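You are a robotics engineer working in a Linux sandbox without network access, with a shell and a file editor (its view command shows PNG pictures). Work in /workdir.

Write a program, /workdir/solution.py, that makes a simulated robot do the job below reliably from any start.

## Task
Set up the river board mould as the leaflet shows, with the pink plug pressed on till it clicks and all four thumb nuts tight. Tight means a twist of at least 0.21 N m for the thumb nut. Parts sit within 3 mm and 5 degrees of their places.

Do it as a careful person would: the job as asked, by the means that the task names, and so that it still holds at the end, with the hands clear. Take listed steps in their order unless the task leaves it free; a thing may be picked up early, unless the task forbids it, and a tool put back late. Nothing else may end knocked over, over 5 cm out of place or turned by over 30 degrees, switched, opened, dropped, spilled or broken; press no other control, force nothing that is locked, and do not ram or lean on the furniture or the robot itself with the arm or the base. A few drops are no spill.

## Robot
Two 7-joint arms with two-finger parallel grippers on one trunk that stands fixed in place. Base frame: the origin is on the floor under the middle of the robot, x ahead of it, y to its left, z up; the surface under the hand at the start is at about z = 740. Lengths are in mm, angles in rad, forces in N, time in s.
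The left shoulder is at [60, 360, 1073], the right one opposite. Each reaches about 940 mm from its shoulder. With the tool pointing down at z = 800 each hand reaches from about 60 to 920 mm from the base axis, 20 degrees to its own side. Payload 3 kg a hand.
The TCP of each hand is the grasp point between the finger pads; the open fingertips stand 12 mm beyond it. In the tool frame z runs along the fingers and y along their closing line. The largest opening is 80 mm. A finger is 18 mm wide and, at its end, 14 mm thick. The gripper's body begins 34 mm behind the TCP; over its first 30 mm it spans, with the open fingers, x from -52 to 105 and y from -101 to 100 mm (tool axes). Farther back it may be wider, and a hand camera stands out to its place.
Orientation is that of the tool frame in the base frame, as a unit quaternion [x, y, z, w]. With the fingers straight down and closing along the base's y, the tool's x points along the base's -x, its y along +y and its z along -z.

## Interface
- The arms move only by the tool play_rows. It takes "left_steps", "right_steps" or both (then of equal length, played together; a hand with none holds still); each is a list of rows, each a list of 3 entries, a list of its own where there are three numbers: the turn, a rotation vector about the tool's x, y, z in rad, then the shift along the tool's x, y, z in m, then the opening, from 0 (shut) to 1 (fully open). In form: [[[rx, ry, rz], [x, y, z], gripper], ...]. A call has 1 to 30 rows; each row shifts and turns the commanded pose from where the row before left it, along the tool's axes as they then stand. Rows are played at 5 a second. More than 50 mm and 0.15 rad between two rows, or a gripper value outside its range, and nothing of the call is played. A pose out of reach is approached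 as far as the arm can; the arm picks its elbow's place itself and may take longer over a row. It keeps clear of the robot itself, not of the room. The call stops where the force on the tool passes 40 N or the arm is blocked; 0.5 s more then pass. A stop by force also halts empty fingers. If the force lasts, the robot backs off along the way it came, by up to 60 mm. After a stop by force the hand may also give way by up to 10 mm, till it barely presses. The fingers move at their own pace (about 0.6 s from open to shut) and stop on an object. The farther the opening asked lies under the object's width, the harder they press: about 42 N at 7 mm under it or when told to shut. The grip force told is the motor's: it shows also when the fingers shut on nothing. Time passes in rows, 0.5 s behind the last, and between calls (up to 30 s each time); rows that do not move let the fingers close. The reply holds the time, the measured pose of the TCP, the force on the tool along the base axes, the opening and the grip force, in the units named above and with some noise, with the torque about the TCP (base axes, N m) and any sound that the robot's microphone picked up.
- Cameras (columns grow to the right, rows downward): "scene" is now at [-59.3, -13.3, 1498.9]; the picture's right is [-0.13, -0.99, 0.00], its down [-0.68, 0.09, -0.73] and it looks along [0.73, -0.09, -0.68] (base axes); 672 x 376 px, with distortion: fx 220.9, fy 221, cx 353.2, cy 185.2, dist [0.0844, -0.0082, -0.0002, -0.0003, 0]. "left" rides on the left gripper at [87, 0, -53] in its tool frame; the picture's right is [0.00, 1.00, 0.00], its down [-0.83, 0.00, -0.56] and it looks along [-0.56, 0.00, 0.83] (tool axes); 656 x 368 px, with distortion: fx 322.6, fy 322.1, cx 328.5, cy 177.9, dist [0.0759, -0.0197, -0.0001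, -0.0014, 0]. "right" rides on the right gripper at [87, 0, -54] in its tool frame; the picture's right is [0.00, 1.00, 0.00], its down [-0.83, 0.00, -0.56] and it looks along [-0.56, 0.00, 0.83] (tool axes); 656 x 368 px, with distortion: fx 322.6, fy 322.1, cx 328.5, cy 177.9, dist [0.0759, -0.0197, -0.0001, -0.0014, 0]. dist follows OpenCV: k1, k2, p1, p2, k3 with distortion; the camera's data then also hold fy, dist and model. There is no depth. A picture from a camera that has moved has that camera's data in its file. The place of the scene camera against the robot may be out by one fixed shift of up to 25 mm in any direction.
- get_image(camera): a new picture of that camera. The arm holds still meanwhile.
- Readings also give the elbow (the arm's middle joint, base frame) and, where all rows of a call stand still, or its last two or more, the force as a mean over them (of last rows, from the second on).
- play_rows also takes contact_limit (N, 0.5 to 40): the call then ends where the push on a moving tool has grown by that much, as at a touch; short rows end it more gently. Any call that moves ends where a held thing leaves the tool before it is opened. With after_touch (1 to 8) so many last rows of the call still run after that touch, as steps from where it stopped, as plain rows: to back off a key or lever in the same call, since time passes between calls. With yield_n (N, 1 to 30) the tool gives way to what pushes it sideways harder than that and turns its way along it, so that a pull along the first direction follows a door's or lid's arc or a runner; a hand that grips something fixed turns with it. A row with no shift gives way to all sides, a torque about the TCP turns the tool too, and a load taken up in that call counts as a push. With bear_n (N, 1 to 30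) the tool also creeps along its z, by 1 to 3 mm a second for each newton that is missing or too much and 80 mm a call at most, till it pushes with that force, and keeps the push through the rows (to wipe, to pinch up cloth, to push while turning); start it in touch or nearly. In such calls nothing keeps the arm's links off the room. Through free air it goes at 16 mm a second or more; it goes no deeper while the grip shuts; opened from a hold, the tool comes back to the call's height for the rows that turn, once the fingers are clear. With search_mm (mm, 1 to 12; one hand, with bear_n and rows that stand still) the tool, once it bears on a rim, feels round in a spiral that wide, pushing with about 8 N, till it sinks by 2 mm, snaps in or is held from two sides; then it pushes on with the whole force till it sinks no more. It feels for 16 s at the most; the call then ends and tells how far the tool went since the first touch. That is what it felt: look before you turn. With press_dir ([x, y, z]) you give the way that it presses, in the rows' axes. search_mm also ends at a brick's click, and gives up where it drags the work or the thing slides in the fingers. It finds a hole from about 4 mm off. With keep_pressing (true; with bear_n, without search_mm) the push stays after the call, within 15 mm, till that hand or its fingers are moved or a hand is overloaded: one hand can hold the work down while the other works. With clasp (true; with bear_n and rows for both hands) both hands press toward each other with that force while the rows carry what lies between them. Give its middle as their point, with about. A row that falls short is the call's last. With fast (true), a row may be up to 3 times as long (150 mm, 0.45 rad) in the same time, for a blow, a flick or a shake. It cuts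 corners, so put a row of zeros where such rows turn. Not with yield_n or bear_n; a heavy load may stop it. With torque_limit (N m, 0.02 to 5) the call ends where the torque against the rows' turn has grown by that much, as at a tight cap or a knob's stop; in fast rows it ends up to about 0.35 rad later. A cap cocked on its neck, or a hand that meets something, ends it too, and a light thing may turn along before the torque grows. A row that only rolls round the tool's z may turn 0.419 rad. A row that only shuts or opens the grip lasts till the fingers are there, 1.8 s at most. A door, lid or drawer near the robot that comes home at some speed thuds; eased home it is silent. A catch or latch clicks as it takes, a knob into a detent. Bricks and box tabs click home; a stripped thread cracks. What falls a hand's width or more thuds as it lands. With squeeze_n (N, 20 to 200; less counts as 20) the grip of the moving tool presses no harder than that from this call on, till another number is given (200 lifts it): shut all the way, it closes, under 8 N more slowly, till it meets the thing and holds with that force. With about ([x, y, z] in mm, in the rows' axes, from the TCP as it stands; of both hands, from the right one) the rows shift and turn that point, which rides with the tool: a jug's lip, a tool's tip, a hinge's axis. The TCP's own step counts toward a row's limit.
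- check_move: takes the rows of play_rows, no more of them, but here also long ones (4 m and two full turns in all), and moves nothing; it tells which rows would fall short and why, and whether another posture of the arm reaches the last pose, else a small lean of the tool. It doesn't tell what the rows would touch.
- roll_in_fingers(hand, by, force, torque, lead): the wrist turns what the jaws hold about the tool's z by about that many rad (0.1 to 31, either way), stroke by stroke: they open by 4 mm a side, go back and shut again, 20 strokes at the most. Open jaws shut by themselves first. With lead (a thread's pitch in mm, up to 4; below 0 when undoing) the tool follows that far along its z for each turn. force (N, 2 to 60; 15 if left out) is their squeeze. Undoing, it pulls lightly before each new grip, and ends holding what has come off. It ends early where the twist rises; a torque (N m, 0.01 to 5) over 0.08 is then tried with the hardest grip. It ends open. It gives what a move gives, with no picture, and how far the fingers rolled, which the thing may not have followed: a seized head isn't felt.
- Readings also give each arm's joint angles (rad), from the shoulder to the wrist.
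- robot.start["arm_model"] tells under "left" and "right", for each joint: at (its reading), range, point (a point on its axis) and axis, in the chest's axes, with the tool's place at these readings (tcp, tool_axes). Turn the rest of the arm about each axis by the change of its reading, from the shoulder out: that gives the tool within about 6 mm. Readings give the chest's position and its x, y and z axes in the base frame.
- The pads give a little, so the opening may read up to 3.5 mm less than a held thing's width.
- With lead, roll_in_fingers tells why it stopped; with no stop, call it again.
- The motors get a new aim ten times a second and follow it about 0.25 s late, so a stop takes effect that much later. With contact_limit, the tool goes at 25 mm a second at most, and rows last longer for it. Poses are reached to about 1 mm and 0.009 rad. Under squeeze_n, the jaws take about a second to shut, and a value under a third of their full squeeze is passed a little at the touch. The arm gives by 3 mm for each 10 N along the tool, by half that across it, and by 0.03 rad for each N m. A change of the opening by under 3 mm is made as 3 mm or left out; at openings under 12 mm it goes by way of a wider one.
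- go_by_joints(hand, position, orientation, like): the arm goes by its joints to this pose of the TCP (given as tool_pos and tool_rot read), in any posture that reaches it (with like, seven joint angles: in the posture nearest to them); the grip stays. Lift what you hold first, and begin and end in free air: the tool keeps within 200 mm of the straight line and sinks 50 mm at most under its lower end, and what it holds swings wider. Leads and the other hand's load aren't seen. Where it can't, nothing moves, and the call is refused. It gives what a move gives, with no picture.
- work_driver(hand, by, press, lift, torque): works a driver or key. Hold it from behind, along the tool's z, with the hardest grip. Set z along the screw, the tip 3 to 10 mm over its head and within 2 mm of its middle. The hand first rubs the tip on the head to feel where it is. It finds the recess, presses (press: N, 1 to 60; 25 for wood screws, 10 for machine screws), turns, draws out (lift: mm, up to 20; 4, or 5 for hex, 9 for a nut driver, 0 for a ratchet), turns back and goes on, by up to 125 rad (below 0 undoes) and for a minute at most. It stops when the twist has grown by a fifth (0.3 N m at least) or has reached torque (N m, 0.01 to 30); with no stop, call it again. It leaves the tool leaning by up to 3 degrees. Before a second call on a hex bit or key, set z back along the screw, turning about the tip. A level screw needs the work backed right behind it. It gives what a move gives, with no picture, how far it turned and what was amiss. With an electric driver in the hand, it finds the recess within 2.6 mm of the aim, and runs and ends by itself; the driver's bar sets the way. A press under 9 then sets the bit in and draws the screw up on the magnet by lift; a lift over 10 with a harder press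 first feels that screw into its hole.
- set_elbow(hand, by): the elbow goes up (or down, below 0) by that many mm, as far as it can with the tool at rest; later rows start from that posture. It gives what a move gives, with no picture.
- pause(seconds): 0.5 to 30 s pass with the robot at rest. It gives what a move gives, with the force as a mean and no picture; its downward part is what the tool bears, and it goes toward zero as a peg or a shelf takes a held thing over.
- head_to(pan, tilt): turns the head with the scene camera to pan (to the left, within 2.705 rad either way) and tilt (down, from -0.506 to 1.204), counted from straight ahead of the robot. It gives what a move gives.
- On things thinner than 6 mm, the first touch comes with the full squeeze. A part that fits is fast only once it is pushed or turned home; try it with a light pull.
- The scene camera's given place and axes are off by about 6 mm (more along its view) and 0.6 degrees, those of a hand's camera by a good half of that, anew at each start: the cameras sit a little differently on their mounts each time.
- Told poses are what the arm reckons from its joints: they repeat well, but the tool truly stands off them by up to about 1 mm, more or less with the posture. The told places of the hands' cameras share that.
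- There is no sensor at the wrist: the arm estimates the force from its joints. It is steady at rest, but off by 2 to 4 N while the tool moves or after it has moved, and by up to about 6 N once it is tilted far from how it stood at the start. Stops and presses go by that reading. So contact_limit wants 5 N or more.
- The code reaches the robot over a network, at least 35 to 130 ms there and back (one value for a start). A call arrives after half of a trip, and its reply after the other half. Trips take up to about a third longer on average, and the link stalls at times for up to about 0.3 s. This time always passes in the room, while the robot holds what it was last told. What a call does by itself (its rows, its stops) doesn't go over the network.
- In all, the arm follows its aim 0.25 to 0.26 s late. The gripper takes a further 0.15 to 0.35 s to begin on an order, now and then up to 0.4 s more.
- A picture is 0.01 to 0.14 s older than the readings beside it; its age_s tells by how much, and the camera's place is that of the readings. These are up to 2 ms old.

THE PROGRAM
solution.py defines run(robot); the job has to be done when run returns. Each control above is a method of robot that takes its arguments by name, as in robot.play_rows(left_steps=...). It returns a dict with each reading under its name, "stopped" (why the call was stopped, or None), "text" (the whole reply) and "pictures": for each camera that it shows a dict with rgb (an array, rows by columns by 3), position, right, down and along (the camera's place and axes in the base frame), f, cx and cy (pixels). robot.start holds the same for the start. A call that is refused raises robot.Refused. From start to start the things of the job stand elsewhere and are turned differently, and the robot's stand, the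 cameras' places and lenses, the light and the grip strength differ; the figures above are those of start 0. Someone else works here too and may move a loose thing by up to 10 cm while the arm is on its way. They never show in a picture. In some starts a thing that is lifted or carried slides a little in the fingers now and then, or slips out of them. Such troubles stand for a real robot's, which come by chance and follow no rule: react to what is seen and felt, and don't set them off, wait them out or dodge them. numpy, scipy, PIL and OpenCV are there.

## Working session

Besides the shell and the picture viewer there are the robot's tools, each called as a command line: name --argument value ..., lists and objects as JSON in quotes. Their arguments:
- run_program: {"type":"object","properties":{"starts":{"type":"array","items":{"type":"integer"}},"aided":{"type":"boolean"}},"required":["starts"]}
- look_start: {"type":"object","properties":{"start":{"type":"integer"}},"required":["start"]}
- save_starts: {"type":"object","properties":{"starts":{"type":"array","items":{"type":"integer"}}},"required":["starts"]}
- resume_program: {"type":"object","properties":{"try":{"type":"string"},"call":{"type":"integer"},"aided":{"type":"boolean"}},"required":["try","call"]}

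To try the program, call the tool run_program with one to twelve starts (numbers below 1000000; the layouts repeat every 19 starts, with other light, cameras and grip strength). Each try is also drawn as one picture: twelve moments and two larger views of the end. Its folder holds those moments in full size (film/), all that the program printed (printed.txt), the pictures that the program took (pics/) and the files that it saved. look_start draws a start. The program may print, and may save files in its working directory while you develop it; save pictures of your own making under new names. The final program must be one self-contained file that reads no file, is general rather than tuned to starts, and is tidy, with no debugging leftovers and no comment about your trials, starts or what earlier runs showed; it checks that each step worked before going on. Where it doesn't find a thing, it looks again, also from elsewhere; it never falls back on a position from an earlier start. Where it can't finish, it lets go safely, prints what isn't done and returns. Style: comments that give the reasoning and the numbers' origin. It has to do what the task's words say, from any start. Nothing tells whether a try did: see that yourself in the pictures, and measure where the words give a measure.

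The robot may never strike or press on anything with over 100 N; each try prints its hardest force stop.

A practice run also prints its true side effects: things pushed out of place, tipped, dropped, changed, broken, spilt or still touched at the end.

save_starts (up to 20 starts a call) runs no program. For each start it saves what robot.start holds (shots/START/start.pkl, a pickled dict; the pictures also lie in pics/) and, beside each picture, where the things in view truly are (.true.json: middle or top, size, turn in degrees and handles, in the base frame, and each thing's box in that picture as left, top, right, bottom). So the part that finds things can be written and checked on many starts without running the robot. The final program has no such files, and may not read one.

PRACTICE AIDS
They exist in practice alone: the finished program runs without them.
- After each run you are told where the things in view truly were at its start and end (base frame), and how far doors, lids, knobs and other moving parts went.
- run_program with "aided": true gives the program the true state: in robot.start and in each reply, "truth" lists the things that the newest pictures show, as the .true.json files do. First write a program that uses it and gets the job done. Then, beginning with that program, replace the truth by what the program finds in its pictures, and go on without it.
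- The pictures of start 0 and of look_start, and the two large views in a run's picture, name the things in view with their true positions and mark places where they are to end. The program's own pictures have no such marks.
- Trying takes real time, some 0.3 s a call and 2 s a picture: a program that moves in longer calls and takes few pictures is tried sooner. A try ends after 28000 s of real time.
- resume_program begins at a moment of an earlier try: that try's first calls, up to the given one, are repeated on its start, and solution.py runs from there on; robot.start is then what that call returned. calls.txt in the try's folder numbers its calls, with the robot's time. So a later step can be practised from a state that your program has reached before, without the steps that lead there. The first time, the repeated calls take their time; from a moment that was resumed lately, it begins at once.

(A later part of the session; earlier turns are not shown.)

run_program --starts '[25,26,27,28,29,30,31,32]'

```text
start 25: the program ran to its end; ended at 1528 s after 500 calls; force stops 0; side effects: none; picture: runs/018_start25/film.png
truly, at the start (base frame, mm): mould base middle [732.0, -133.0, 792.0], turned -92.0 degrees; long wall middle [782.0, 51.0, 770.0], turned 178.0 degrees; end wall middle [856.0, 178.0, 770.0], turned -92.0 degrees; walnut slab middle [759.0, 115.0, 762.0], turned -2.0 degrees; press block middle [706.0, 183.0, 760.0], turned -92.0 degrees; clamp bar middle [833.0, 234.0, 765.0], turned -92.0 degrees; long wall middle [771.0, -320.0, 770.0], turned -2.0 degrees; end wall middle [837.0, -451.0, 770.0], turned -92.0 degrees; maple slab middle [744.0, -383.0, 762.0], turned 178.0 degrees; press block middle [687.0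, -447.0, 760.0], turned -92.0 degrees; clamp bar middle [811.0, -506.0, 765.0], turned -92.0 degrees; thick washer middle [800.0, 293.0, 761.0], turned -92.0 degrees; thick washer middle [865.0, 291.0, 761.0], turned -92.0 degrees; thick washer middle [774.0, -563.0, 761.0], turned -92.0 degrees; thick washer middle [839.0, -565.0, 761.0], turned -92.0 degrees; thumb nut middle [705.0, 240.0, 760.0], turned -2.0 degrees
truly, at the end (base frame, mm): mould base middle [729.0, -133.0, 792.0], turned -92.0 degrees; long wall middle [662.0, -130.0, 790.0], turned -92.0 degrees; end wall middle [734.0, -17.0, 790.0], turned -92.0 degrees; walnut slab middle [695.0, -133.0, 782.0], turned -92.0 degrees; press block middle [732.0, -77.0, 800.0], turned -92.0 degrees; clamp bar middle [730.0, -78.0, 813.0], turned -92.0 degrees; long wall middle [796.0, -136.0, 790.0], turned 88.0 degrees; end wall middle [725.0, -249.0, 790.0], turned -92.0 degrees; maple slab middle [763.0, -134.0, 782.0], turned 88.0 degrees; press block middle [728.0, -189.0, 800.0], turned -92.0 degrees; clamp bar middle [726.0, -188.0, 813.0], turned -92.0 degrees; thick washer middle [664.0, -75.0, 819.0], turned -122.0 degrees; thick washer middle [660.0, -185.0, 819.0], turned -136.0 degrees; thick washer middle [793.0, -191.0, 819.0], turned -53.0 degrees; thick washer middle [798.0, -80.0, 819.0], turned -38.0 degrees; thumb nut middle [798.0, -81.0, 829.0], turned -141.0 degrees
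The mould is set up.

start 26: the program ran to its end; ended at 1612 s after 521 calls; force stops 0; side effects: none; picture: runs/018_start26/film.png
truly, at the start (base frame, mm): mould base middle [722.0, -154.0, 792.0], turned -90.0 degrees; long wall middle [766.0, 32.0, 770.0], turned -180.0 degrees; end wall middle [836.0, 162.0, 770.0], turned -90.0 degrees; walnut slab middle [741.0, 95.0, 762.0], turned 0.0 degrees; press block middle [686.0, 161.0, 760.0], turned -90.0 degrees; clamp bar middle [810.0, 216.0, 765.0], turned -90.0 degrees; long wall middle [768.0, -340.0, 770.0], turned 0.0 degrees; end wall middle [838.0, -468.0, 770.0], turned -90.0 degrees; maple slab middle [743.0, -403.0, 762.0], turned -180.0 degrees; press block middle [688.0, -469.0, 760.0], turned -90.0 degrees; clamp bar middle [813.0, -524.0, 765.0], turned -90.0 degrees; thick washer middle [775.0, 274.0, 761.0], turned -90.0 degrees; thick washer middle [840.0, 275.0, 761.0], turned -90.0 degrees; thick washer middle [778.0, -582.0, 761.0], turned -90.0 degrees; thick washer middle [843.0, -581.0, 761.0], turned -90.0 degrees; thumb nut middle [682.0, 218.0, 760.0], turned 0.0 degrees
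truly, at the end (base frame, mm): mould base middle [719.0, -154.0, 792.0], turned -90.0 degrees; long wall middle [652.0, -155.0, 790.0], turned -90.0 degrees; end wall middle [719.0, -39.0, 790.0], turned -89.0 degrees; walnut slab middle [685.0, -153.0, 782.0], turned -89.0 degrees; press block middle [720.0, -208.0, 800.0], turned -90.0 degrees; clamp bar middle [718.0, -99.0, 813.0], turned -89.0 degrees; long wall middle [786.0, -153.0, 790.0], turned 90.0 degrees; end wall middle [720.0, -270.0, 790.0], turned -89.0 degrees; maple slab middle [754.0, -154.0, 782.0], turned 90.0 degrees; press block middle [720.0, -99.0, 800.0], turned -90.0 degrees; clamp bar middle [719.0, -208.0, 813.0], turned -90.0 degrees; thick washer middle [653.0, -99.0, 819.0], turned -134.0 degrees; thick washer middle [653.0, -209.0, 819.0], turned -134.0 degrees; thick washer middle [786.0, -208.0, 819.0], turned -55.0 degrees; thick washer middle [785.0, -99.0, 819.0], turned -58.0 degrees; thumb nut middle [652.0, -99.0, 829.0], turned -71.0 degrees
Trying again: the walnut slab lies off its place.
The mould is set up.

start 27: the program ran to its end; ended at 1738 s after 602 calls; force stops 0; side effects: none; picture: runs/018_start27/film.png
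truly, at the start (base frame, mm): mould base middle [728.0, -125.0, 792.0], turned -89.0 degrees; long wall middle [771.0, 62.0, 770.0], turned -179.0 degrees; end wall middle [840.0, 192.0, 770.0], turned -89.0 degrees; walnut slab middle [745.0, 124.0, 762.0], turned 1.0 degrees; press block middle [690.0, 190.0, 760.0], turned -89.0 degrees; clamp bar middle [814.0, 247.0, 765.0], turned -89.0 degrees; long wall middle [776.0, -310.0, 770.0], turned 1.0 degrees; end wall middle [847.0, -438.0, 770.0], turned -89.0 degrees; maple slab middle [752.0, -374.0, 762.0], turned -179.0 degrees; press block middle [697.0, -440.0, 760.0], turned -89.0 degrees; clamp bar middle [823.0, -493.0, 765.0], turned -89.0 degrees; thick washer middle [778.0, 304.0, 761.0], turned -89.0 degrees; thick washer middle [843.0, 305.0, 761.0], turned -89.0 degrees; thick washer middle [789.0, -552.0, 761.0], turned -89.0 degrees; thick washer middle [854.0, -551.0, 761.0], turned -89.0 degrees; thumb nut middle [686.0, 247.0, 760.0], turned 1.0 degrees
truly, at the end (base frame, mm): mould base middle [726.0, -124.0, 792.0], turned -90.0 degrees; long wall middle [659.0, -125.0, 790.0], turned -89.0 degrees; end wall middle [725.0, -9.0, 790.0], turned -89.0 degrees; walnut slab middle [692.0, -124.0, 782.0], turned -89.0 degrees; press block middle [725.0, -70.0, 800.0], turned -89.0 degrees; clamp bar middle [726.0, -69.0, 813.0], turned -89.0 degrees; long wall middle [793.0, -123.0, 790.0], turned 91.0 degrees; end wall middle [728.0, -240.0, 790.0], turned -89.0 degrees; maple slab middle [760.0, -124.0, 782.0], turned 90.0 degrees; press block middle [728.0, -179.0, 800.0], turned -89.0 degrees; clamp bar middle [727.0, -179.0, 813.0], turned -89.0 degrees; thick washer middle [659.0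, -70.0, 819.0], turned -119.0 degrees; thick washer middle [659.0, -180.0, 819.0], turned -134.0 degrees; thick washer middle [793.0, -178.0, 819.0], turned -58.0 degrees; thick washer middle [792.0, -68.0, 819.0], turned -59.0 degrees; thumb nut middle [658.0, -70.0, 829.0], turned -45.0 degrees
Trying again: the walnut slab lies off its place.
Trying again: the maple slab lies off its place.
Trying again: the thumb nut is not where it was.
The mould is set up.

start 28: the program ran to its end; ended at 1556 s after 498 calls; force stops 0; side effects: none; picture: runs/018_start28/film.png
truly, at the start (base frame, mm): mould base middle [719.0, -124.0, 792.0], turned -90.0 degrees; long wall middle [765.0, 62.0, 770.0], turned 180.0 degrees; end wall middle [836.0, 190.0, 770.0], turned -90.0 degrees; walnut slab middle [741.0, 125.0, 762.0], turned 0.0 degrees; press block middle [686.0, 191.0, 760.0], turned -90.0 degrees; clamp bar middle [812.0, 245.0, 765.0], turned -90.0 degrees; long wall middle [763.0, -310.0, 770.0], turned 0.0 degrees; end wall middle [832.0, -440.0, 770.0], turned -90.0 degrees; maple slab middle [737.0, -373.0, 762.0], turned 180.0 degrees; press block middle [682.0, -439.0, 760.0], turned -90.0 degrees; clamp bar middle [806.0, -495.0, 765.0], turned -90.0 degrees; thick washer middle [777.0, 304.0, 761.0], turned -90.0 degrees; thick washer middle [842.0, 303.0, 761.0], turned -90.0 degrees; thick washer middle [771.0, -552.0, 761.0], turned -90.0 degrees; thick washer middle [836.0, -553.0, 761.0], turned -90.0 degrees; thumb nut middle [684.0, 248.0, 760.0], turned 0.0 degrees
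truly, at the end (base frame, mm): mould base middle [715.0, -124.0, 792.0], turned -90.0 degrees; long wall middle [648.0, -123.0, 790.0], turned -90.0 degrees; end wall middle [717.0, -8.0, 790.0], turned -90.0 degrees; walnut slab middle [681.0, -125.0, 782.0], turned -90.0 degrees; press block middle [717.0, -69.0, 800.0], turned -90.0 degrees; clamp bar middle [715.0, -68.0, 813.0], turned -90.0 degrees; long wall middle [783.0, -124.0, 790.0], turned 90.0 degrees; end wall middle [716.0, -240.0, 790.0], turned -90.0 degrees; maple slab middle [750.0, -124.0, 782.0], turned 90.0 degrees; press block middle [715.0, -179.0, 800.0], turned -91.0 degrees; clamp bar middle [714.0, -179.0, 813.0], turned -90.0 degrees; thick washer middle [649.0, -69.0, 819.0], turned -120.0 degrees; thick washer middle [649.0, -178.0, 819.0], turned -161.0 degrees; thick washer middle [782.0, -179.0, 819.0], turned -60.0 degrees; thick washer middle [783.0, -69.0, 819.0], turned -51.0 degrees; thumb nut middle [783.0, -70.0, 829.0], turned -134.0 degrees
Trying again: the part slipped out of the left hand.
The mould is set up.

start 29: the program ran to its end; ended at 1635 s after 539 calls; force stops 0; side effects: none; picture: runs/018_start29/film.png
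truly, at the start (base frame, mm): mould base middle [692.0, -154.0, 792.0], turned -92.0 degrees; long wall middle [743.0, 30.0, 770.0], turned 178.0 degrees; end wall middle [818.0, 157.0, 770.0], turned -92.0 degrees; walnut slab middle [720.0, 93.0, 762.0], turned -2.0 degrees; press block middle [668.0, 162.0, 760.0], turned -92.0 degrees; clamp bar middle [794.0, 212.0, 765.0], turned -92.0 degrees; long wall middle [731.0, -342.0, 770.0], turned -2.0 degrees; end wall middle [797.0, -473.0, 770.0], turned -92.0 degrees; maple slab middle [704.0, -404.0, 762.0], turned 178.0 degrees; press block middle [647.0, -468.0, 760.0], turned -92.0 degrees; clamp bar middle [770.0, -527.0, 765.0], turned -92.0 degrees; thick washer middle [761.0, 272.0, 761.0], turned -92.0 degrees; thick washer middle [826.0, 269.0, 761.0], turned -92.0 degrees; thick washer middle [733.0, -584.0, 761.0], turned -92.0 degrees; thick washer middle [798.0, -586.0, 761.0], turned -92.0 degrees; thumb nut middle [666.0, 219.0, 760.0], turned -2.0 degrees
truly, at the end (base frame, mm): mould base middle [690.0, -154.0, 792.0], turned -92.0 degrees; long wall middle [622.0, -152.0, 790.0], turned -92.0 degrees; end wall middle [693.0, -39.0, 790.0], turned -92.0 degrees; walnut slab middle [655.0, -152.0, 782.0], turned -92.0 degrees; press block middle [692.0, -100.0, 800.0], turned -92.0 degrees; clamp bar middle [692.0, -99.0, 813.0], turned -92.0 degrees; long wall middle [757.0, -157.0, 790.0], turned 88.0 degrees; end wall middle [686.0, -270.0, 790.0], turned -92.0 degrees; maple slab middle [724.0, -156.0, 782.0], turned 88.0 degrees; press block middle [688.0, -208.0, 800.0], turned -92.0 degrees; clamp bar middle [688.0, -209.0, 813.0], turned -92.0 degrees; thick washer middle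 [625.0, -97.0, 819.0], turned -122.0 degrees; thick washer middle [621.0, -207.0, 819.0], turned -136.0 degrees; thick washer middle [759.0, -102.0, 819.0], turned -52.0 degrees; thick washer middle [754.0, -211.0, 819.0], turned -60.0 degrees; thumb nut middle [625.0, -97.0, 829.0], turned -48.0 degrees
Trying again: the walnut slab lies off its place.
The mould is set up.

start 30: the program ran to its end; ended at 1530 s after 516 calls; force stops 0; side effects: none; picture: runs/018_start30/film.png
truly, at the start (base frame, mm): mould base middle [716.0, -136.0, 792.0], turned -94.0 degrees; long wall middle [773.0, 46.0, 770.0], turned 176.0 degrees; end wall middle [851.0, 170.0, 770.0], turned -94.0 degrees; walnut slab middle [752.0, 110.0, 762.0], turned -4.0 degrees; press block middle [702.0, 180.0, 760.0], turned -94.0 degrees; clamp bar middle [830.0, 227.0, 765.0], turned -94.0 degrees; long wall middle [749.0, -325.0, 770.0], turned -4.0 degrees; end wall middle [810.0, -458.0, 770.0], turned -94.0 degrees; maple slab middle [720.0, -387.0, 762.0], turned 176.0 degrees; press block middle [660.0, -449.0, 760.0], turned -94.0 degrees; clamp bar middle [782.0, -512.0, 765.0], turned -94.0 degrees; thick washer middle [799.0, 287.0, 761.0], turned -94.0 degrees; thick washer middle [864.0, 283.0, 761.0], turned -94.0 degrees; thick washer middle [743.0, -567.0, 761.0], turned -94.0 degrees; thick washer middle [808.0, -571.0, 761.0], turned -94.0 degrees; thumb nut middle [703.0, 237.0, 760.0], turned -4.0 degrees
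truly, at the end (base frame, mm): mould base middle [713.0, -137.0, 792.0], turned -94.0 degrees; long wall middle [646.0, -133.0, 790.0], turned -94.0 degrees; end wall middle [722.0, -22.0, 790.0], turned -94.0 degrees; walnut slab middle [679.0, -135.0, 782.0], turned -94.0 degrees; press block middle [717.0, -82.0, 800.0], turned -94.0 degrees; clamp bar middle [717.0, -82.0, 813.0], turned -94.0 degrees; long wall middle [780.0, -142.0, 790.0], turned 86.0 degrees; end wall middle [705.0, -253.0, 790.0], turned -94.0 degrees; maple slab middle [747.0, -139.0, 782.0], turned 86.0 degrees; press block middle [710.0, -191.0, 800.0], turned -94.0 degrees; clamp bar middle [709.0, -191.0, 813.0], turned -94.0 degrees; thick washer middle [651.0, -77.0, 819.0], turned -125.0 degrees; thick washer middle [643.0, -187.0, 819.0], turned -140.0 degrees; thick washer middle [776.0, -196.0, 819.0], turned -64.0 degrees; thick washer middle [784.0, -87.0, 819.0], turned -49.0 degrees; thumb nut middle [784.0, -87.0, 829.0], turned -93.0 degrees
The mould is set up.

start 31: the program crashed; ended at 55 s after 18 calls; force stops 0; side effects: none; picture: runs/018_start31/film.png
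truly, at the start (base frame, mm): mould base middle [706.0, -121.0, 792.0], turned -87.0 degrees; long wall middle [740.0, 68.0, 770.0], turned -177.0 degrees; end wall middle [803.0, 200.0, 770.0], turned -87.0 degrees; walnut slab middle [712.0, 129.0, 762.0], turned 3.0 degrees; press block middle [653.0, 192.0, 760.0], turned -87.0 degrees; clamp bar middle [774.0, 254.0, 765.0], turned -87.0 degrees; long wall middle [762.0, -304.0, 770.0], turned 3.0 degrees; end wall middle [839.0, -429.0, 770.0], turned -87.0 degrees; maple slab middle [741.0, -368.0, 762.0], turned -177.0 degrees; press block middle [690.0, -437.0, 760.0], turned -87.0 degrees; clamp bar middle [818.0, -485.0, 765.0], turned -87.0 degrees; thick washer middle [736.0, 310.0, 761.0], turned -87.0 degrees; thick washer middle [801.0, 314.0, 761.0], turned -87.0 degrees; thick washer middle [786.0, -545.0, 761.0], turned -87.0 degrees; thick washer middle [851.0, -541.0, 761.0], turned -87.0 degrees; thumb nut middle [647.0, 248.0, 760.0], turned 3.0 degrees
truly, at the end (base frame, mm): mould base middle [706.0, -121.0, 792.0], turned -87.0 degrees; long wall middle [740.0, 68.0, 770.0], turned -177.0 degrees; end wall middle [803.0, 200.0, 770.0], turned -87.0 degrees; walnut slab middle [712.0, 129.0, 762.0], turned 3.0 degrees; press block middle [653.0, 192.0, 760.0], turned -87.0 degrees; clamp bar middle [774.0, 254.0, 765.0], turned -87.0 degrees; long wall middle [762.0, -304.0, 770.0], turned 3.0 degrees; end wall middle [839.0, -429.0, 770.0], turned -87.0 degrees; maple slab middle [741.0, -368.0, 762.0], turned -177.0 degrees; press block middle [690.0, -437.0, 760.0], turned -87.0 degrees; clamp bar middle [818.0, -485.0, 765.0], turned -87.0 degrees; thick washer middle [736.0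, 310.0, 761.0], turned -87.0 degrees; thick washer middle [801.0, 314.0, 761.0], turned -87.0 degrees; thick washer middle [786.0, -545.0, 761.0], turned -87.0 degrees; thick washer middle [851.0, -541.0, 761.0], turned -87.0 degrees; thumb nut middle [647.0, 248.0, 760.0], turned 3.0 degrees
Traceback (most recent call last):
  File "solution.py", line 1466, in run
    job.work()
    ~~~~~~~~^^
  File "solution.py", line 1454, in work
    self.survey()
    ~~~~~~~~~~~^^
  File "solution.py", line 1523, in g
    try: r=f(s,*a,**k)
           ~^^^^^^^^^^
  File "solution.py", line 1063, in survey
    views = [self.find_base()]
             ~~~~~~~~~~~~~~^^
  File "solution.py", line 1059, in find_base
    raise Trouble("the mould base is not to be seen")
<run_path>.Trouble: the mould base is not to be seen

During handling of the above exception, another exception occurred:

Traceback (most recent call last):
  File "solution.py", line 1551, in run
    try: _run(Logged(robot))
         ~~~~^^^^^^^^^^^^^^^
  File "solution.py", line 1469, in run
    job.let_go()
    ~~~~~~~~~~^^
  File "solution.py", line 1523, in g
    try: r=f(s,*a,**k)
           ~^^^^^^^^^^
  File "solution.py", line 1417, in let_go
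    elif arm.tool[2, 3] < self.mat + CARRY - 5:
                          ^^^^^^^^
  File "solution.py", line 1014, in mat
    return self.frame[2, 3]
           ^^^^^^^^^^
  File "solution.py", line 1010, in frame
    return self.mould[0].pose
           ~~~~~~~~~~^^^
IndexError: list index out of range

start 32: the program ran to its end; ended at 510 s after 141 calls; force stops 0; side effects: none; picture: runs/018_start32/film.png
truly, at the start (base frame, mm): mould base middle [709.0, -176.0, 792.0], turned -91.0 degrees; long wall middle [759.0, 9.0, 770.0], turned 179.0 degrees; end wall middle [832.0, 136.0, 770.0], turned -91.0 degrees; walnut slab middle [736.0, 72.0, 762.0], turned -1.0 degrees; press block middle [682.0, 140.0, 760.0], turned -91.0 degrees; clamp bar middle [809.0, 192.0, 765.0], turned -91.0 degrees; long wall middle [750.0, -363.0, 770.0], turned -1.0 degrees; end wall middle [817.0, -494.0, 770.0], turned -91.0 degrees; maple slab middle [723.0, -426.0, 762.0], turned 179.0 degrees; press block middle [667.0, -490.0, 760.0], turned -91.0 degrees; clamp bar middle [790.0, -548.0, 765.0], turned -91.0 degrees; thick washer middle [775.0, 251.0, 761.0], turned -91.0 degrees; thick washer middle [840.0, 249.0, 761.0], turned -91.0 degrees; thick washer middle [754.0, -605.0, 761.0], turned -91.0 degrees; thick washer middle [819.0, -607.0, 761.0], turned -91.0 degrees; thumb nut middle [681.0, 197.0, 760.0], turned -1.0 degrees
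truly, at the end (base frame, mm): mould base middle [710.0, -176.0, 792.0], turned -91.0 degrees; long wall middle [759.0, 9.0, 770.0], turned 179.0 degrees; end wall middle [832.0, 136.0, 770.0], turned -91.0 degrees; walnut slab middle [793.0, 51.0, 762.0], turned -2.0 degrees; press block middle [682.0, 140.0, 760.0], turned -91.0 degrees; clamp bar middle [809.0, 192.0, 765.0], turned -91.0 degrees; long wall middle [750.0, -363.0, 770.0], turned -1.0 degrees; end wall middle [817.0, -494.0, 770.0], turned -91.0 degrees; maple slab middle [723.0, -426.0, 762.0], turned 179.0 degrees; press block middle [667.0, -490.0, 760.0], turned -91.0 degrees; clamp bar middle [790.0, -548.0, 765.0], turned -91.0 degrees; thick washer middle [775.0, 251.0, 761.0], turned -91.0 degrees; thick washer middle [840.0, 249.0, 761.0], turned -91.0 degrees; thick washer middle [754.0, -605.0, 761.0], turned -91.0 degrees; thick washer middle [819.0, -607.0, 761.0], turned -91.0 degrees; thumb nut middle [681.0, 197.0, 760.0], turned -1.0 degrees
Trying again: the walnut slab is not where it was.
Trying again: no hand can bring the walnut slab to its place.
Trying again: no hand can bring the walnut slab to its place.
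Trying again: no hand can bring the walnut slab to its place.
Trying again: no hand can bring the walnut slab to its place.
Trying again: no hand can bring the walnut slab to its place.
Not done: no hand can bring the walnut slab to its place
```

```bash
cd /workdir; wc -l src/*; cat src/00_head* src/10_geometry* src/20_parts*
```

```text
   13 src/00_head.py
  186 src/10_geometry.py
  142 src/20_parts.py
  262 src/30_vision.py
   78 src/35_search.py
  186 src/40_arm.py
   81 src/50_plan.py
  170 src/60_bench.py
  338 src/70_job.py
 1456 total
"""Sets up the river board mould as its leaflet shows."""

import collections
import copy
import functools
import itertools

import cv2
import numpy as np
from numpy.linalg import inv as inverse, norm
from scipy.optimize import linear_sum_assignment
from scipy.spatial.transform import Rotation

# ---------------------------------------------------------------- geometry
# Poses are 4 x 4 matrices; lengths are in mm and angles in rad.

DEG = np.pi / 180
UP = np.array([0.0, 0.0, 1.0])
FAR = 25.0                                  # distances between bodies are told up to this


def pose(rotation=np.eye(3), position=(0, 0, 0)):
    result = np.eye(4)
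    result[:3, :3], result[:3, 3] = rotation, position
    return result


def shift(x, y, z):
    return pose(position=(x, y, z))


def turn(x, y, z):
    """The pose that turns by a rotation vector."""
    return pose(cv2.Rodrigues(np.array([x, y, z], float))[0])


def level(x, y, z, yaw=0.0):
    return shift(x, y, z) @ turn(0, 0, yaw)


def from_twist(twist):
    return shift(*twist[:3]) @ turn(*twist[3:])


def to_twist(frame):
    return np.r_[frame[:3, 3], Rotation.from_matrix(frame[:3, :3]).as_rotvec()]


def carry(frame, points):
    return np.asarray(points) @ frame[:3, :3].T + frame[:3, 3]


def yaw_of(frame):
    return np.arctan2(frame[1, 0] - frame[0, 1], frame[0, 0] + frame[1, 1])


def lean_of(frame):
    return np.arccos(np.clip(frame[2, 2], -1, 1))


def wrap(angle, period=2 * np.pi):
    return (angle + period / 2) % period - period / 2


def dot(a, b):
    return np.sum(a * b, axis=-1)


def unit(vectors):
    return vectors / np.maximum(norm(vectors, axis=-1, keepdims=True), 1e-9)


def rectangle(x0, x1, y0, y1):
    return np.array([[x0, y0], [x1, y0], [x1, y1], [x0, y1]], float)


def circle(x, y, radius, count):
    angles = np.arange(count) * 2 * np.pi / count
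    return np.c_[x + radius * np.cos(angles), y + radius * np.sin(angles)]


def along(a, b, step):
    """Points about a step apart between a and b, none at the corners themselves."""
    count = max(1, round(norm(b - a) / step))
    return a + np.outer((np.arange(count) + 0.5) / count, b - a)


class Shape:
    """A rigid body: the edges that a camera sees of it, and convex solids that fill it."""

    def __init__(self):
        # An edge sample: its place and direction, the normals of its two faces, the ways
        # across these faces, and how far the picture may differ from the model there.
        self.edges = np.zeros((0, 7, 3))
        self.rods = []                      # cylinders, whose outline depends on the view
        self.solids = []                    # (normals, offsets): inside, normals . p < offsets
        self.bounds, self.radius = None, 0  # the box (in that form) and the ball round them all
        self.skin = np.zeros((0, 3))        # points round their sides and in their middles

    def add_edge(self, points, direction, normals, ways, slack=0.0):
        rest = np.array([direction, *normals, *ways, [slack, 0, 0]], float)
        rows = [np.vstack([point, rest]) for point in points]
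        self.edges = np.concatenate([self.edges, rows])

    def outline(self, polygon, z0, z1, step=3.0, bottom=True):
        """The edges of an upright prism; the polygon runs anticlockwise."""
        ring = np.c_[polygon, np.zeros(len(polygon))]
        sides = np.roll(ring, -1, axis=0) - ring
        outward = unit(np.cross(sides, UP))
        rise, width = UP * (z1 - z0), np.ptp(polygon, axis=0).min()
        for i, (start, side, out) in enumerate(zip(ring, sides, outward)):
            points = along(start, start + side, step)
            self.add_edge(points + UP * z1, unit(side), (UP, out), (-out * width, -rise))
            if bottom:                      # the shadow under a thing blurs its lower edge
                self.add_edge(points + UP * z0, unit(side), (-UP, out), (-out * width, rise), 0.5)
            if np.cross(unit(sides[i - 1]), unit(side))[2] > 0.7:
                self.add_edge(along(start + UP * z0, start + UP * z1, step), UP,
                              (outward[i - 1], out), (-sides[i - 1], side))
        return self

    def fill(self, polygon, z0, z1, upper=None):
        """A convex solid that hides things and takes up room; it tapers to an upper polygon."""
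        low, high = (np.c_[ring, np.full(len(ring), z)] for ring, z in
                     ((polygon, z0), (polygon if upper is None else upper, z1)))
        outward = unit(np.cross(np.roll(low, -1, axis=0) - low, high - low))
        self.solids.append((np.vstack([outward, UP, -UP]), np.r_[dot(outward, low), z1, -z0]))
        for ring in np.linspace(low, high, 2 + int((z1 - z0) / 6)):
            rim = [along(a, b, 6) for a, b in zip(ring, np.roll(ring, -1, axis=0))]
            self.skin = np.vstack([self.skin, ring, *rim])
        self.skin = np.vstack([self.skin, (low + high).mean(axis=0) / 2])
        axes = np.vstack([np.eye(3), -np.eye(3)])
        self.bounds = axes, (self.skin @ axes.T).max(axis=0)
        self.radius = norm(self.skin, axis=1).max()
        return self

    def box(self, length, width, z0, z1, bottom=True):
        polygon = rectangle(-length / 2, length / 2, -width / 2, width / 2)
        return self.outline(polygon, z0, z1, bottom=bottom).fill(polygon, z0, z1)

    def rod(self, x, y, radius, z0, z1, top=True, bottom=True, slack=0.0):
        count, rise = max(12, int(3.5 * radius)), UP * (z1 - z0)
        for out in np.c_[circle(0, 0, 1, count), np.zeros(count)]:
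            point, direction, across = out * radius + [x, y, 0], np.cross(UP, out), -out * radius
            if top:
                self.add_edge([point + UP * z1], direction, (UP, out), (across, -rise), slack)
            if bottom:
                self.add_edge([point + UP * z0], direction, (-UP, out), (across, rise), 0.5)
        self.rods.append((x, y, radius, z0, z1, slack))
        return self.fill(circle(x, y, radius, 12), z0, z1)

    def far_rim(self, x, y, radius, z, slack):
        """Of the end of a rod that is rounded or chamfered only the far side shows as an edge."""
        for out in np.c_[circle(0, 0, 1, 24), np.zeros(24)]:
            self.add_edge([out * radius + [x, y, z]], np.cross(UP, out), (-out, -out),
                          (-2 * radius * out, -2 * radius * out), slack)
        return self

    def hole(self, x, y, radius, z):
        for out in np.c_[circle(0, 0, 1, 16), np.zeros(16)]:
            self.add_edge([out * radius + [x, y, z]], np.cross(out, UP), (UP, UP),
                          (2 * radius * out, -2 * radius * out))
        return self

    def seen_from(self, eye):
        """The edge samples that face an eye (given in the body's own frame)."""
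        sight = unit(eye - self.edges[:, 0])
        facing = dot(self.edges[:, 2:4], sight[:, None])
        samples = [self.edges[facing.max(axis=1) > 0.03]]
        for x, y, radius, z0, z1, slack in self.rods:
            distance = np.hypot(eye[0] - x, eye[1] - y)
            for side in (-1, 1) if distance > 1.5 * radius else ():
                angle = np.arctan2(eye[1] - y, eye[0] - x) + side * np.arccos(radius / distance)
                out = np.array([np.cos(angle), np.sin(angle), 0])
                foot, toward = out * radius + [x, y, 0], side * np.cross(out, UP)
                rest = [UP, toward, -toward, -2 * radius * out, -2 * radius * out, [slack, 0, 0]]
                samples.append([[point, *rest] for point in
                                along(foot + UP * (z0 + 0.5), foot + UP * (z1 - 0.5), 2.0)])
        return np.concatenate(samples)

    def hides(self, eye, points, margin):
        """Which points lie behind the body, grown by a margin, as seen from the eye."""
        def crossed(rays, normals, offsets):
            rate, room = rays @ normals.T, offsets + margin - normals @ eye
            cut = room / np.where(abs(rate) < 1e-9, 1e-9, rate)
            enter = np.where(rate < -1e-9, cut, 0).max(axis=1)
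            return enter < np.minimum(np.where(rate > -1e-9, cut, 1).min(axis=1), 1)

        hidden = crossed(points - eye, *self.bounds)
        if hidden.any():
            rays = points[hidden] - eye
            hidden[hidden] = np.any([crossed(rays, *solid) for solid in self.solids], axis=0)
        return hidden

    def distance(self, points):
        """About how far the nearest of the points is from the body; below 0 inside it."""
        normals, offsets = self.bounds
        points = points[(points @ normals.T - offsets).max(axis=1) < FAR]
        return min([FAR] + [(points @ normals.T - offsets).max(axis=1).min()
                            for normals, offsets in self.solids if len(points)])
# ---------------------------------------------------------------- the kit
# Sizes were measured in close pictures of the parts. A part's frame lies in the middle of its
# underside, with x along it. The mould's frame lies under the middle of its base, on the mat:
# x runs from the side marked FRONT to the back, y to the left.

PLATE, WALL_TOP, BAR_TOP, STUD_TOP = 20.0, 56.0, 66.0, 81.0     # heights over the mat
STUDS = [(x, y) for y in (55, -55) for x in (-67, 67)]
PIN = (0, -90)
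TIP = 12.0                                  # the fingertips stand this far beyond the TCP
# The slabs' widths, every 6 mm along them.
MAPLE_WIDTHS = [37.9, 37.4, 36.4, 35.2, 33.6, 31.9, 30.4, 29.5, 29.0, 29.4, 30.1, 31.4, 32.8,
                34.0, 35.0, 35.6, 36.0, 36.1, 36.1, 36.4, 37.0, 37.9, 39.0, 40.3, 41.4, 42.2,
                42.4, 41.9, 40.9, 39.4, 37.7, 36.1, 34.7, 33.6, 33.2, 33.0, 33.0]
WALNUT_WIDTHS = [33.2, 32.4, 31.7, 31.4, 31.6, 31.8, 31.9, 31.9, 31.7, 31.3, 30.8, 30.3, 30.3,
                 30.7, 31.7, 33.1, 34.8, 36.7, 38.6, 39.9, 40.7, 40.8, 40.5, 39.9, 39.1, 38.4,
                 38.1, 38.0, 38.2, 38.2, 38.2, 37.9, 37.1, 35.9, 34.2, 32.5, 31.0]


def base_shape():
    """A plate on low feet. Of a stud's chamfered end only the far rim shows as a sharp edge."""
    shape = Shape().box(160, 280, 3.3, PLATE)
    for x, y in STUDS:
        shape.rod(x, y, 3, PLATE, STUD_TOP - 1, top=False, bottom=False)
        shape.far_rim(x, y, 3, STUD_TOP - 0.9, 0.15)
    return shape.rod(*PIN, 4, PLATE, PLATE + 9, top=False, bottom=False)


def long_wall_shape():
    """Its two grooves face +y."""
    near, far = 109.2, 122.8
    half = [(140, -10), (140, 10), (far, 10), (far, 4), (near, 4), (near, 10)]
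    shape = Shape().outline(np.array(half + [(-x, y) for x, y in half[::-1]]), 0, 36)
    for x0, x1, y1 in (-140, 140, 4), (-140, -far, 10), (-near, near, 10), (far, 140, 10):
        shape.fill(rectangle(x0, x1, -10, y1), 0, 36)
    return shape.hole(-55, 0, 3.75, 36).hole(55, 0, 3.75, 36)


def slab_shape(widths, side):
    """Its wavy edge faces +y (side 1) or -y (side -1)."""
    x, half = np.linspace(-108, 108, len(widths)), max(widths) / 2
    wave = np.c_[x, side * (np.array(widths) - half)]
    polygon = np.vstack([[(-108, -side * half), (108, -side * half)], wave[::-1]])
    shape = Shape().outline(polygon[::side], 0, 20)
    for i in range(0, len(x) - 1, 3):
        piece = np.array([(x[i], -side * half), (x[i + 3], -side * half), wave[i + 3], wave[i]])
        shape.fill(piece[::side], 0, 20)
    return shape


def end_wall_shape():
    """Its edges are rounded, which makes it look a little smaller and blurs them."""
    shape = Shape().outline(rectangle(-61.8, 61.8, -5.85, 5.85), 0.2, 35.8)
    shape.edges[:, 6, 0] = 0.3
    return shape.fill(rectangle(-62, 62, -6, 6), 0, 36)


def press_block_shape():
    """A bridge on two feet."""
    shape = Shape().outline(rectangle(-53, 53, -12, 12), 0, 16, bottom=False)
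    for x0, x1, z0 in (-53, 53, 6), (-53, -29, 0), (29, 53, 0):
        shape.fill(rectangle(x0, x1, -12, 12), z0, 16)
    return shape


def plug_shape(squeezed):
    """Its top is rounded, so only the far rim shows. It is rubber, and narrower in a grip."""
    shape = Shape().rod(0, 0, 8.6 if squeezed else 9, 0, 39.6, top=False, slack=0.5 if squeezed else 0.2)
    return shape.far_rim(0, 0, 8.9, 39.6, 0.2)


def nut_shape():
    """A knurled wheel on a narrow boss."""
    shape = Shape().rod(0, 0, 13.7, 5, 16, slack=0.25).hole(0, 0, 3.1, 16)
    return shape.fill(circle(0, 0, 7, 12), 0, 5)


def finger_shape(gap, blur=0.0):
    """Both fingers in the tool frame: they thicken from 14 mm at the tips to 26 mm at the roots."""
    shape = Shape()
    for side in (-1, 1):
        root, tip = (rectangle(-half - blur, half + blur,
                               *sorted(side * (gap / 2 + y) for y in (-blur, thickness + blur)))
                     for half, thickness in ((10.5, 28), (9, 14.5)))
        shape.fill(root, -34, TIP + blur, tip)
    return shape


@functools.lru_cache(maxsize=None)
def hand_shape(gap):
    """The fingers, the gripper's body, the block on its one side and the camera with its strut."""
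    shape = finger_shape(gap)
    for x0, x1, half, z in ((-21, 21, 101, -34), (-52, 0, 17, -46), (72, 106, 17, -44),
                            (0, 75, 17, -60)):
        shape.fill(rectangle(x0, x1, -half, half), -85, z)
    return shape


class Kind:
    """A kind of part.

    The period is the turn after which it looks the same (0: any turn). The hue is log(red / green)
    and log(blue / green) in pictures. The tips are the heights on it down to which the fingertips
    may reach, the best one first.
    """

    def __init__(self, name, shape, period, hue=(0, 0), tips=()):
        self.name, self.shape, self.period, self.hue, self.tips = name, shape, period, hue, tips
        self.size = np.ptp(shape.skin, axis=0)
        self.turns = [turn(0, 0, yaw) for yaw in np.arange(0, 2 * np.pi - 1e-6, period or 15 * DEG)]


class Thing:
    def __init__(self, kind, frame):
        self.kind, self.shape, self.pose = kind, kind.shape, frame

    def moved(self, motion):
        return Thing(self.kind, motion @ self.pose)

    def distance(self, shape, frame):
        """About how far it is from another body; below 0 where the two overlap."""
        between = inverse(self.pose) @ frame
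        if norm(between[:3, 3]) > self.shape.radius + shape.radius + FAR:
            return FAR
        return min(self.shape.distance(carry(between, shape.skin)),
                   shape.distance(carry(inverse(between), self.shape.skin)))


GREY, BLUE = (0.0, -0.03), (-0.56, 0.37)
BASE = Kind("mould base", base_shape(), 2 * np.pi, GREY)
PLUG = Kind("plug", plug_shape(False), 0, (0.4, 0.15), (20, 25))
SQUEEZED_PLUG = Kind("plug", plug_shape(True), 0)
WALNUT = Kind("walnut slab", slab_shape(WALNUT_WIDTHS, 1), 2 * np.pi, (0.27, -0.17), (7, 9))
MAPLE = Kind("maple slab", slab_shape(MAPLE_WIDTHS, -1), 2 * np.pi, (0.18, -0.34), (7, 9))
LONG_WALL = Kind("long wall", long_wall_shape(), 2 * np.pi, BLUE, (23, 25.5))
END_WALL = Kind("end wall", end_wall_shape(), np.pi, BLUE, (23, 25.5))
BLOCK = Kind("press block", press_block_shape(), np.pi, (0.2, -1.4), (4, 6))
BAR = Kind("clamp bar", Shape().box(164, 24, 0, 10).hole(-67, 0, 4, 10).hole(67, 0, 4, 10),
           np.pi, GREY, (2, 4))
WASHER = Kind("washer", Shape().rod(0, 0, 9, 0, 3).hole(0, 0, 3.3, 3), 0, (0.08, -0.13), (-3, 0.4))
NUT = Kind("thumb nut", nut_shape(), 0, GREY, (4, 6))
STICK = Kind("stick", Shape().box(36, 8, 0, 8), np.pi, (0.25, -0.4))
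FENCE = Kind("fence", Shape().fill(rectangle(0, 20, -600, 600), 0, 200), 0)
```

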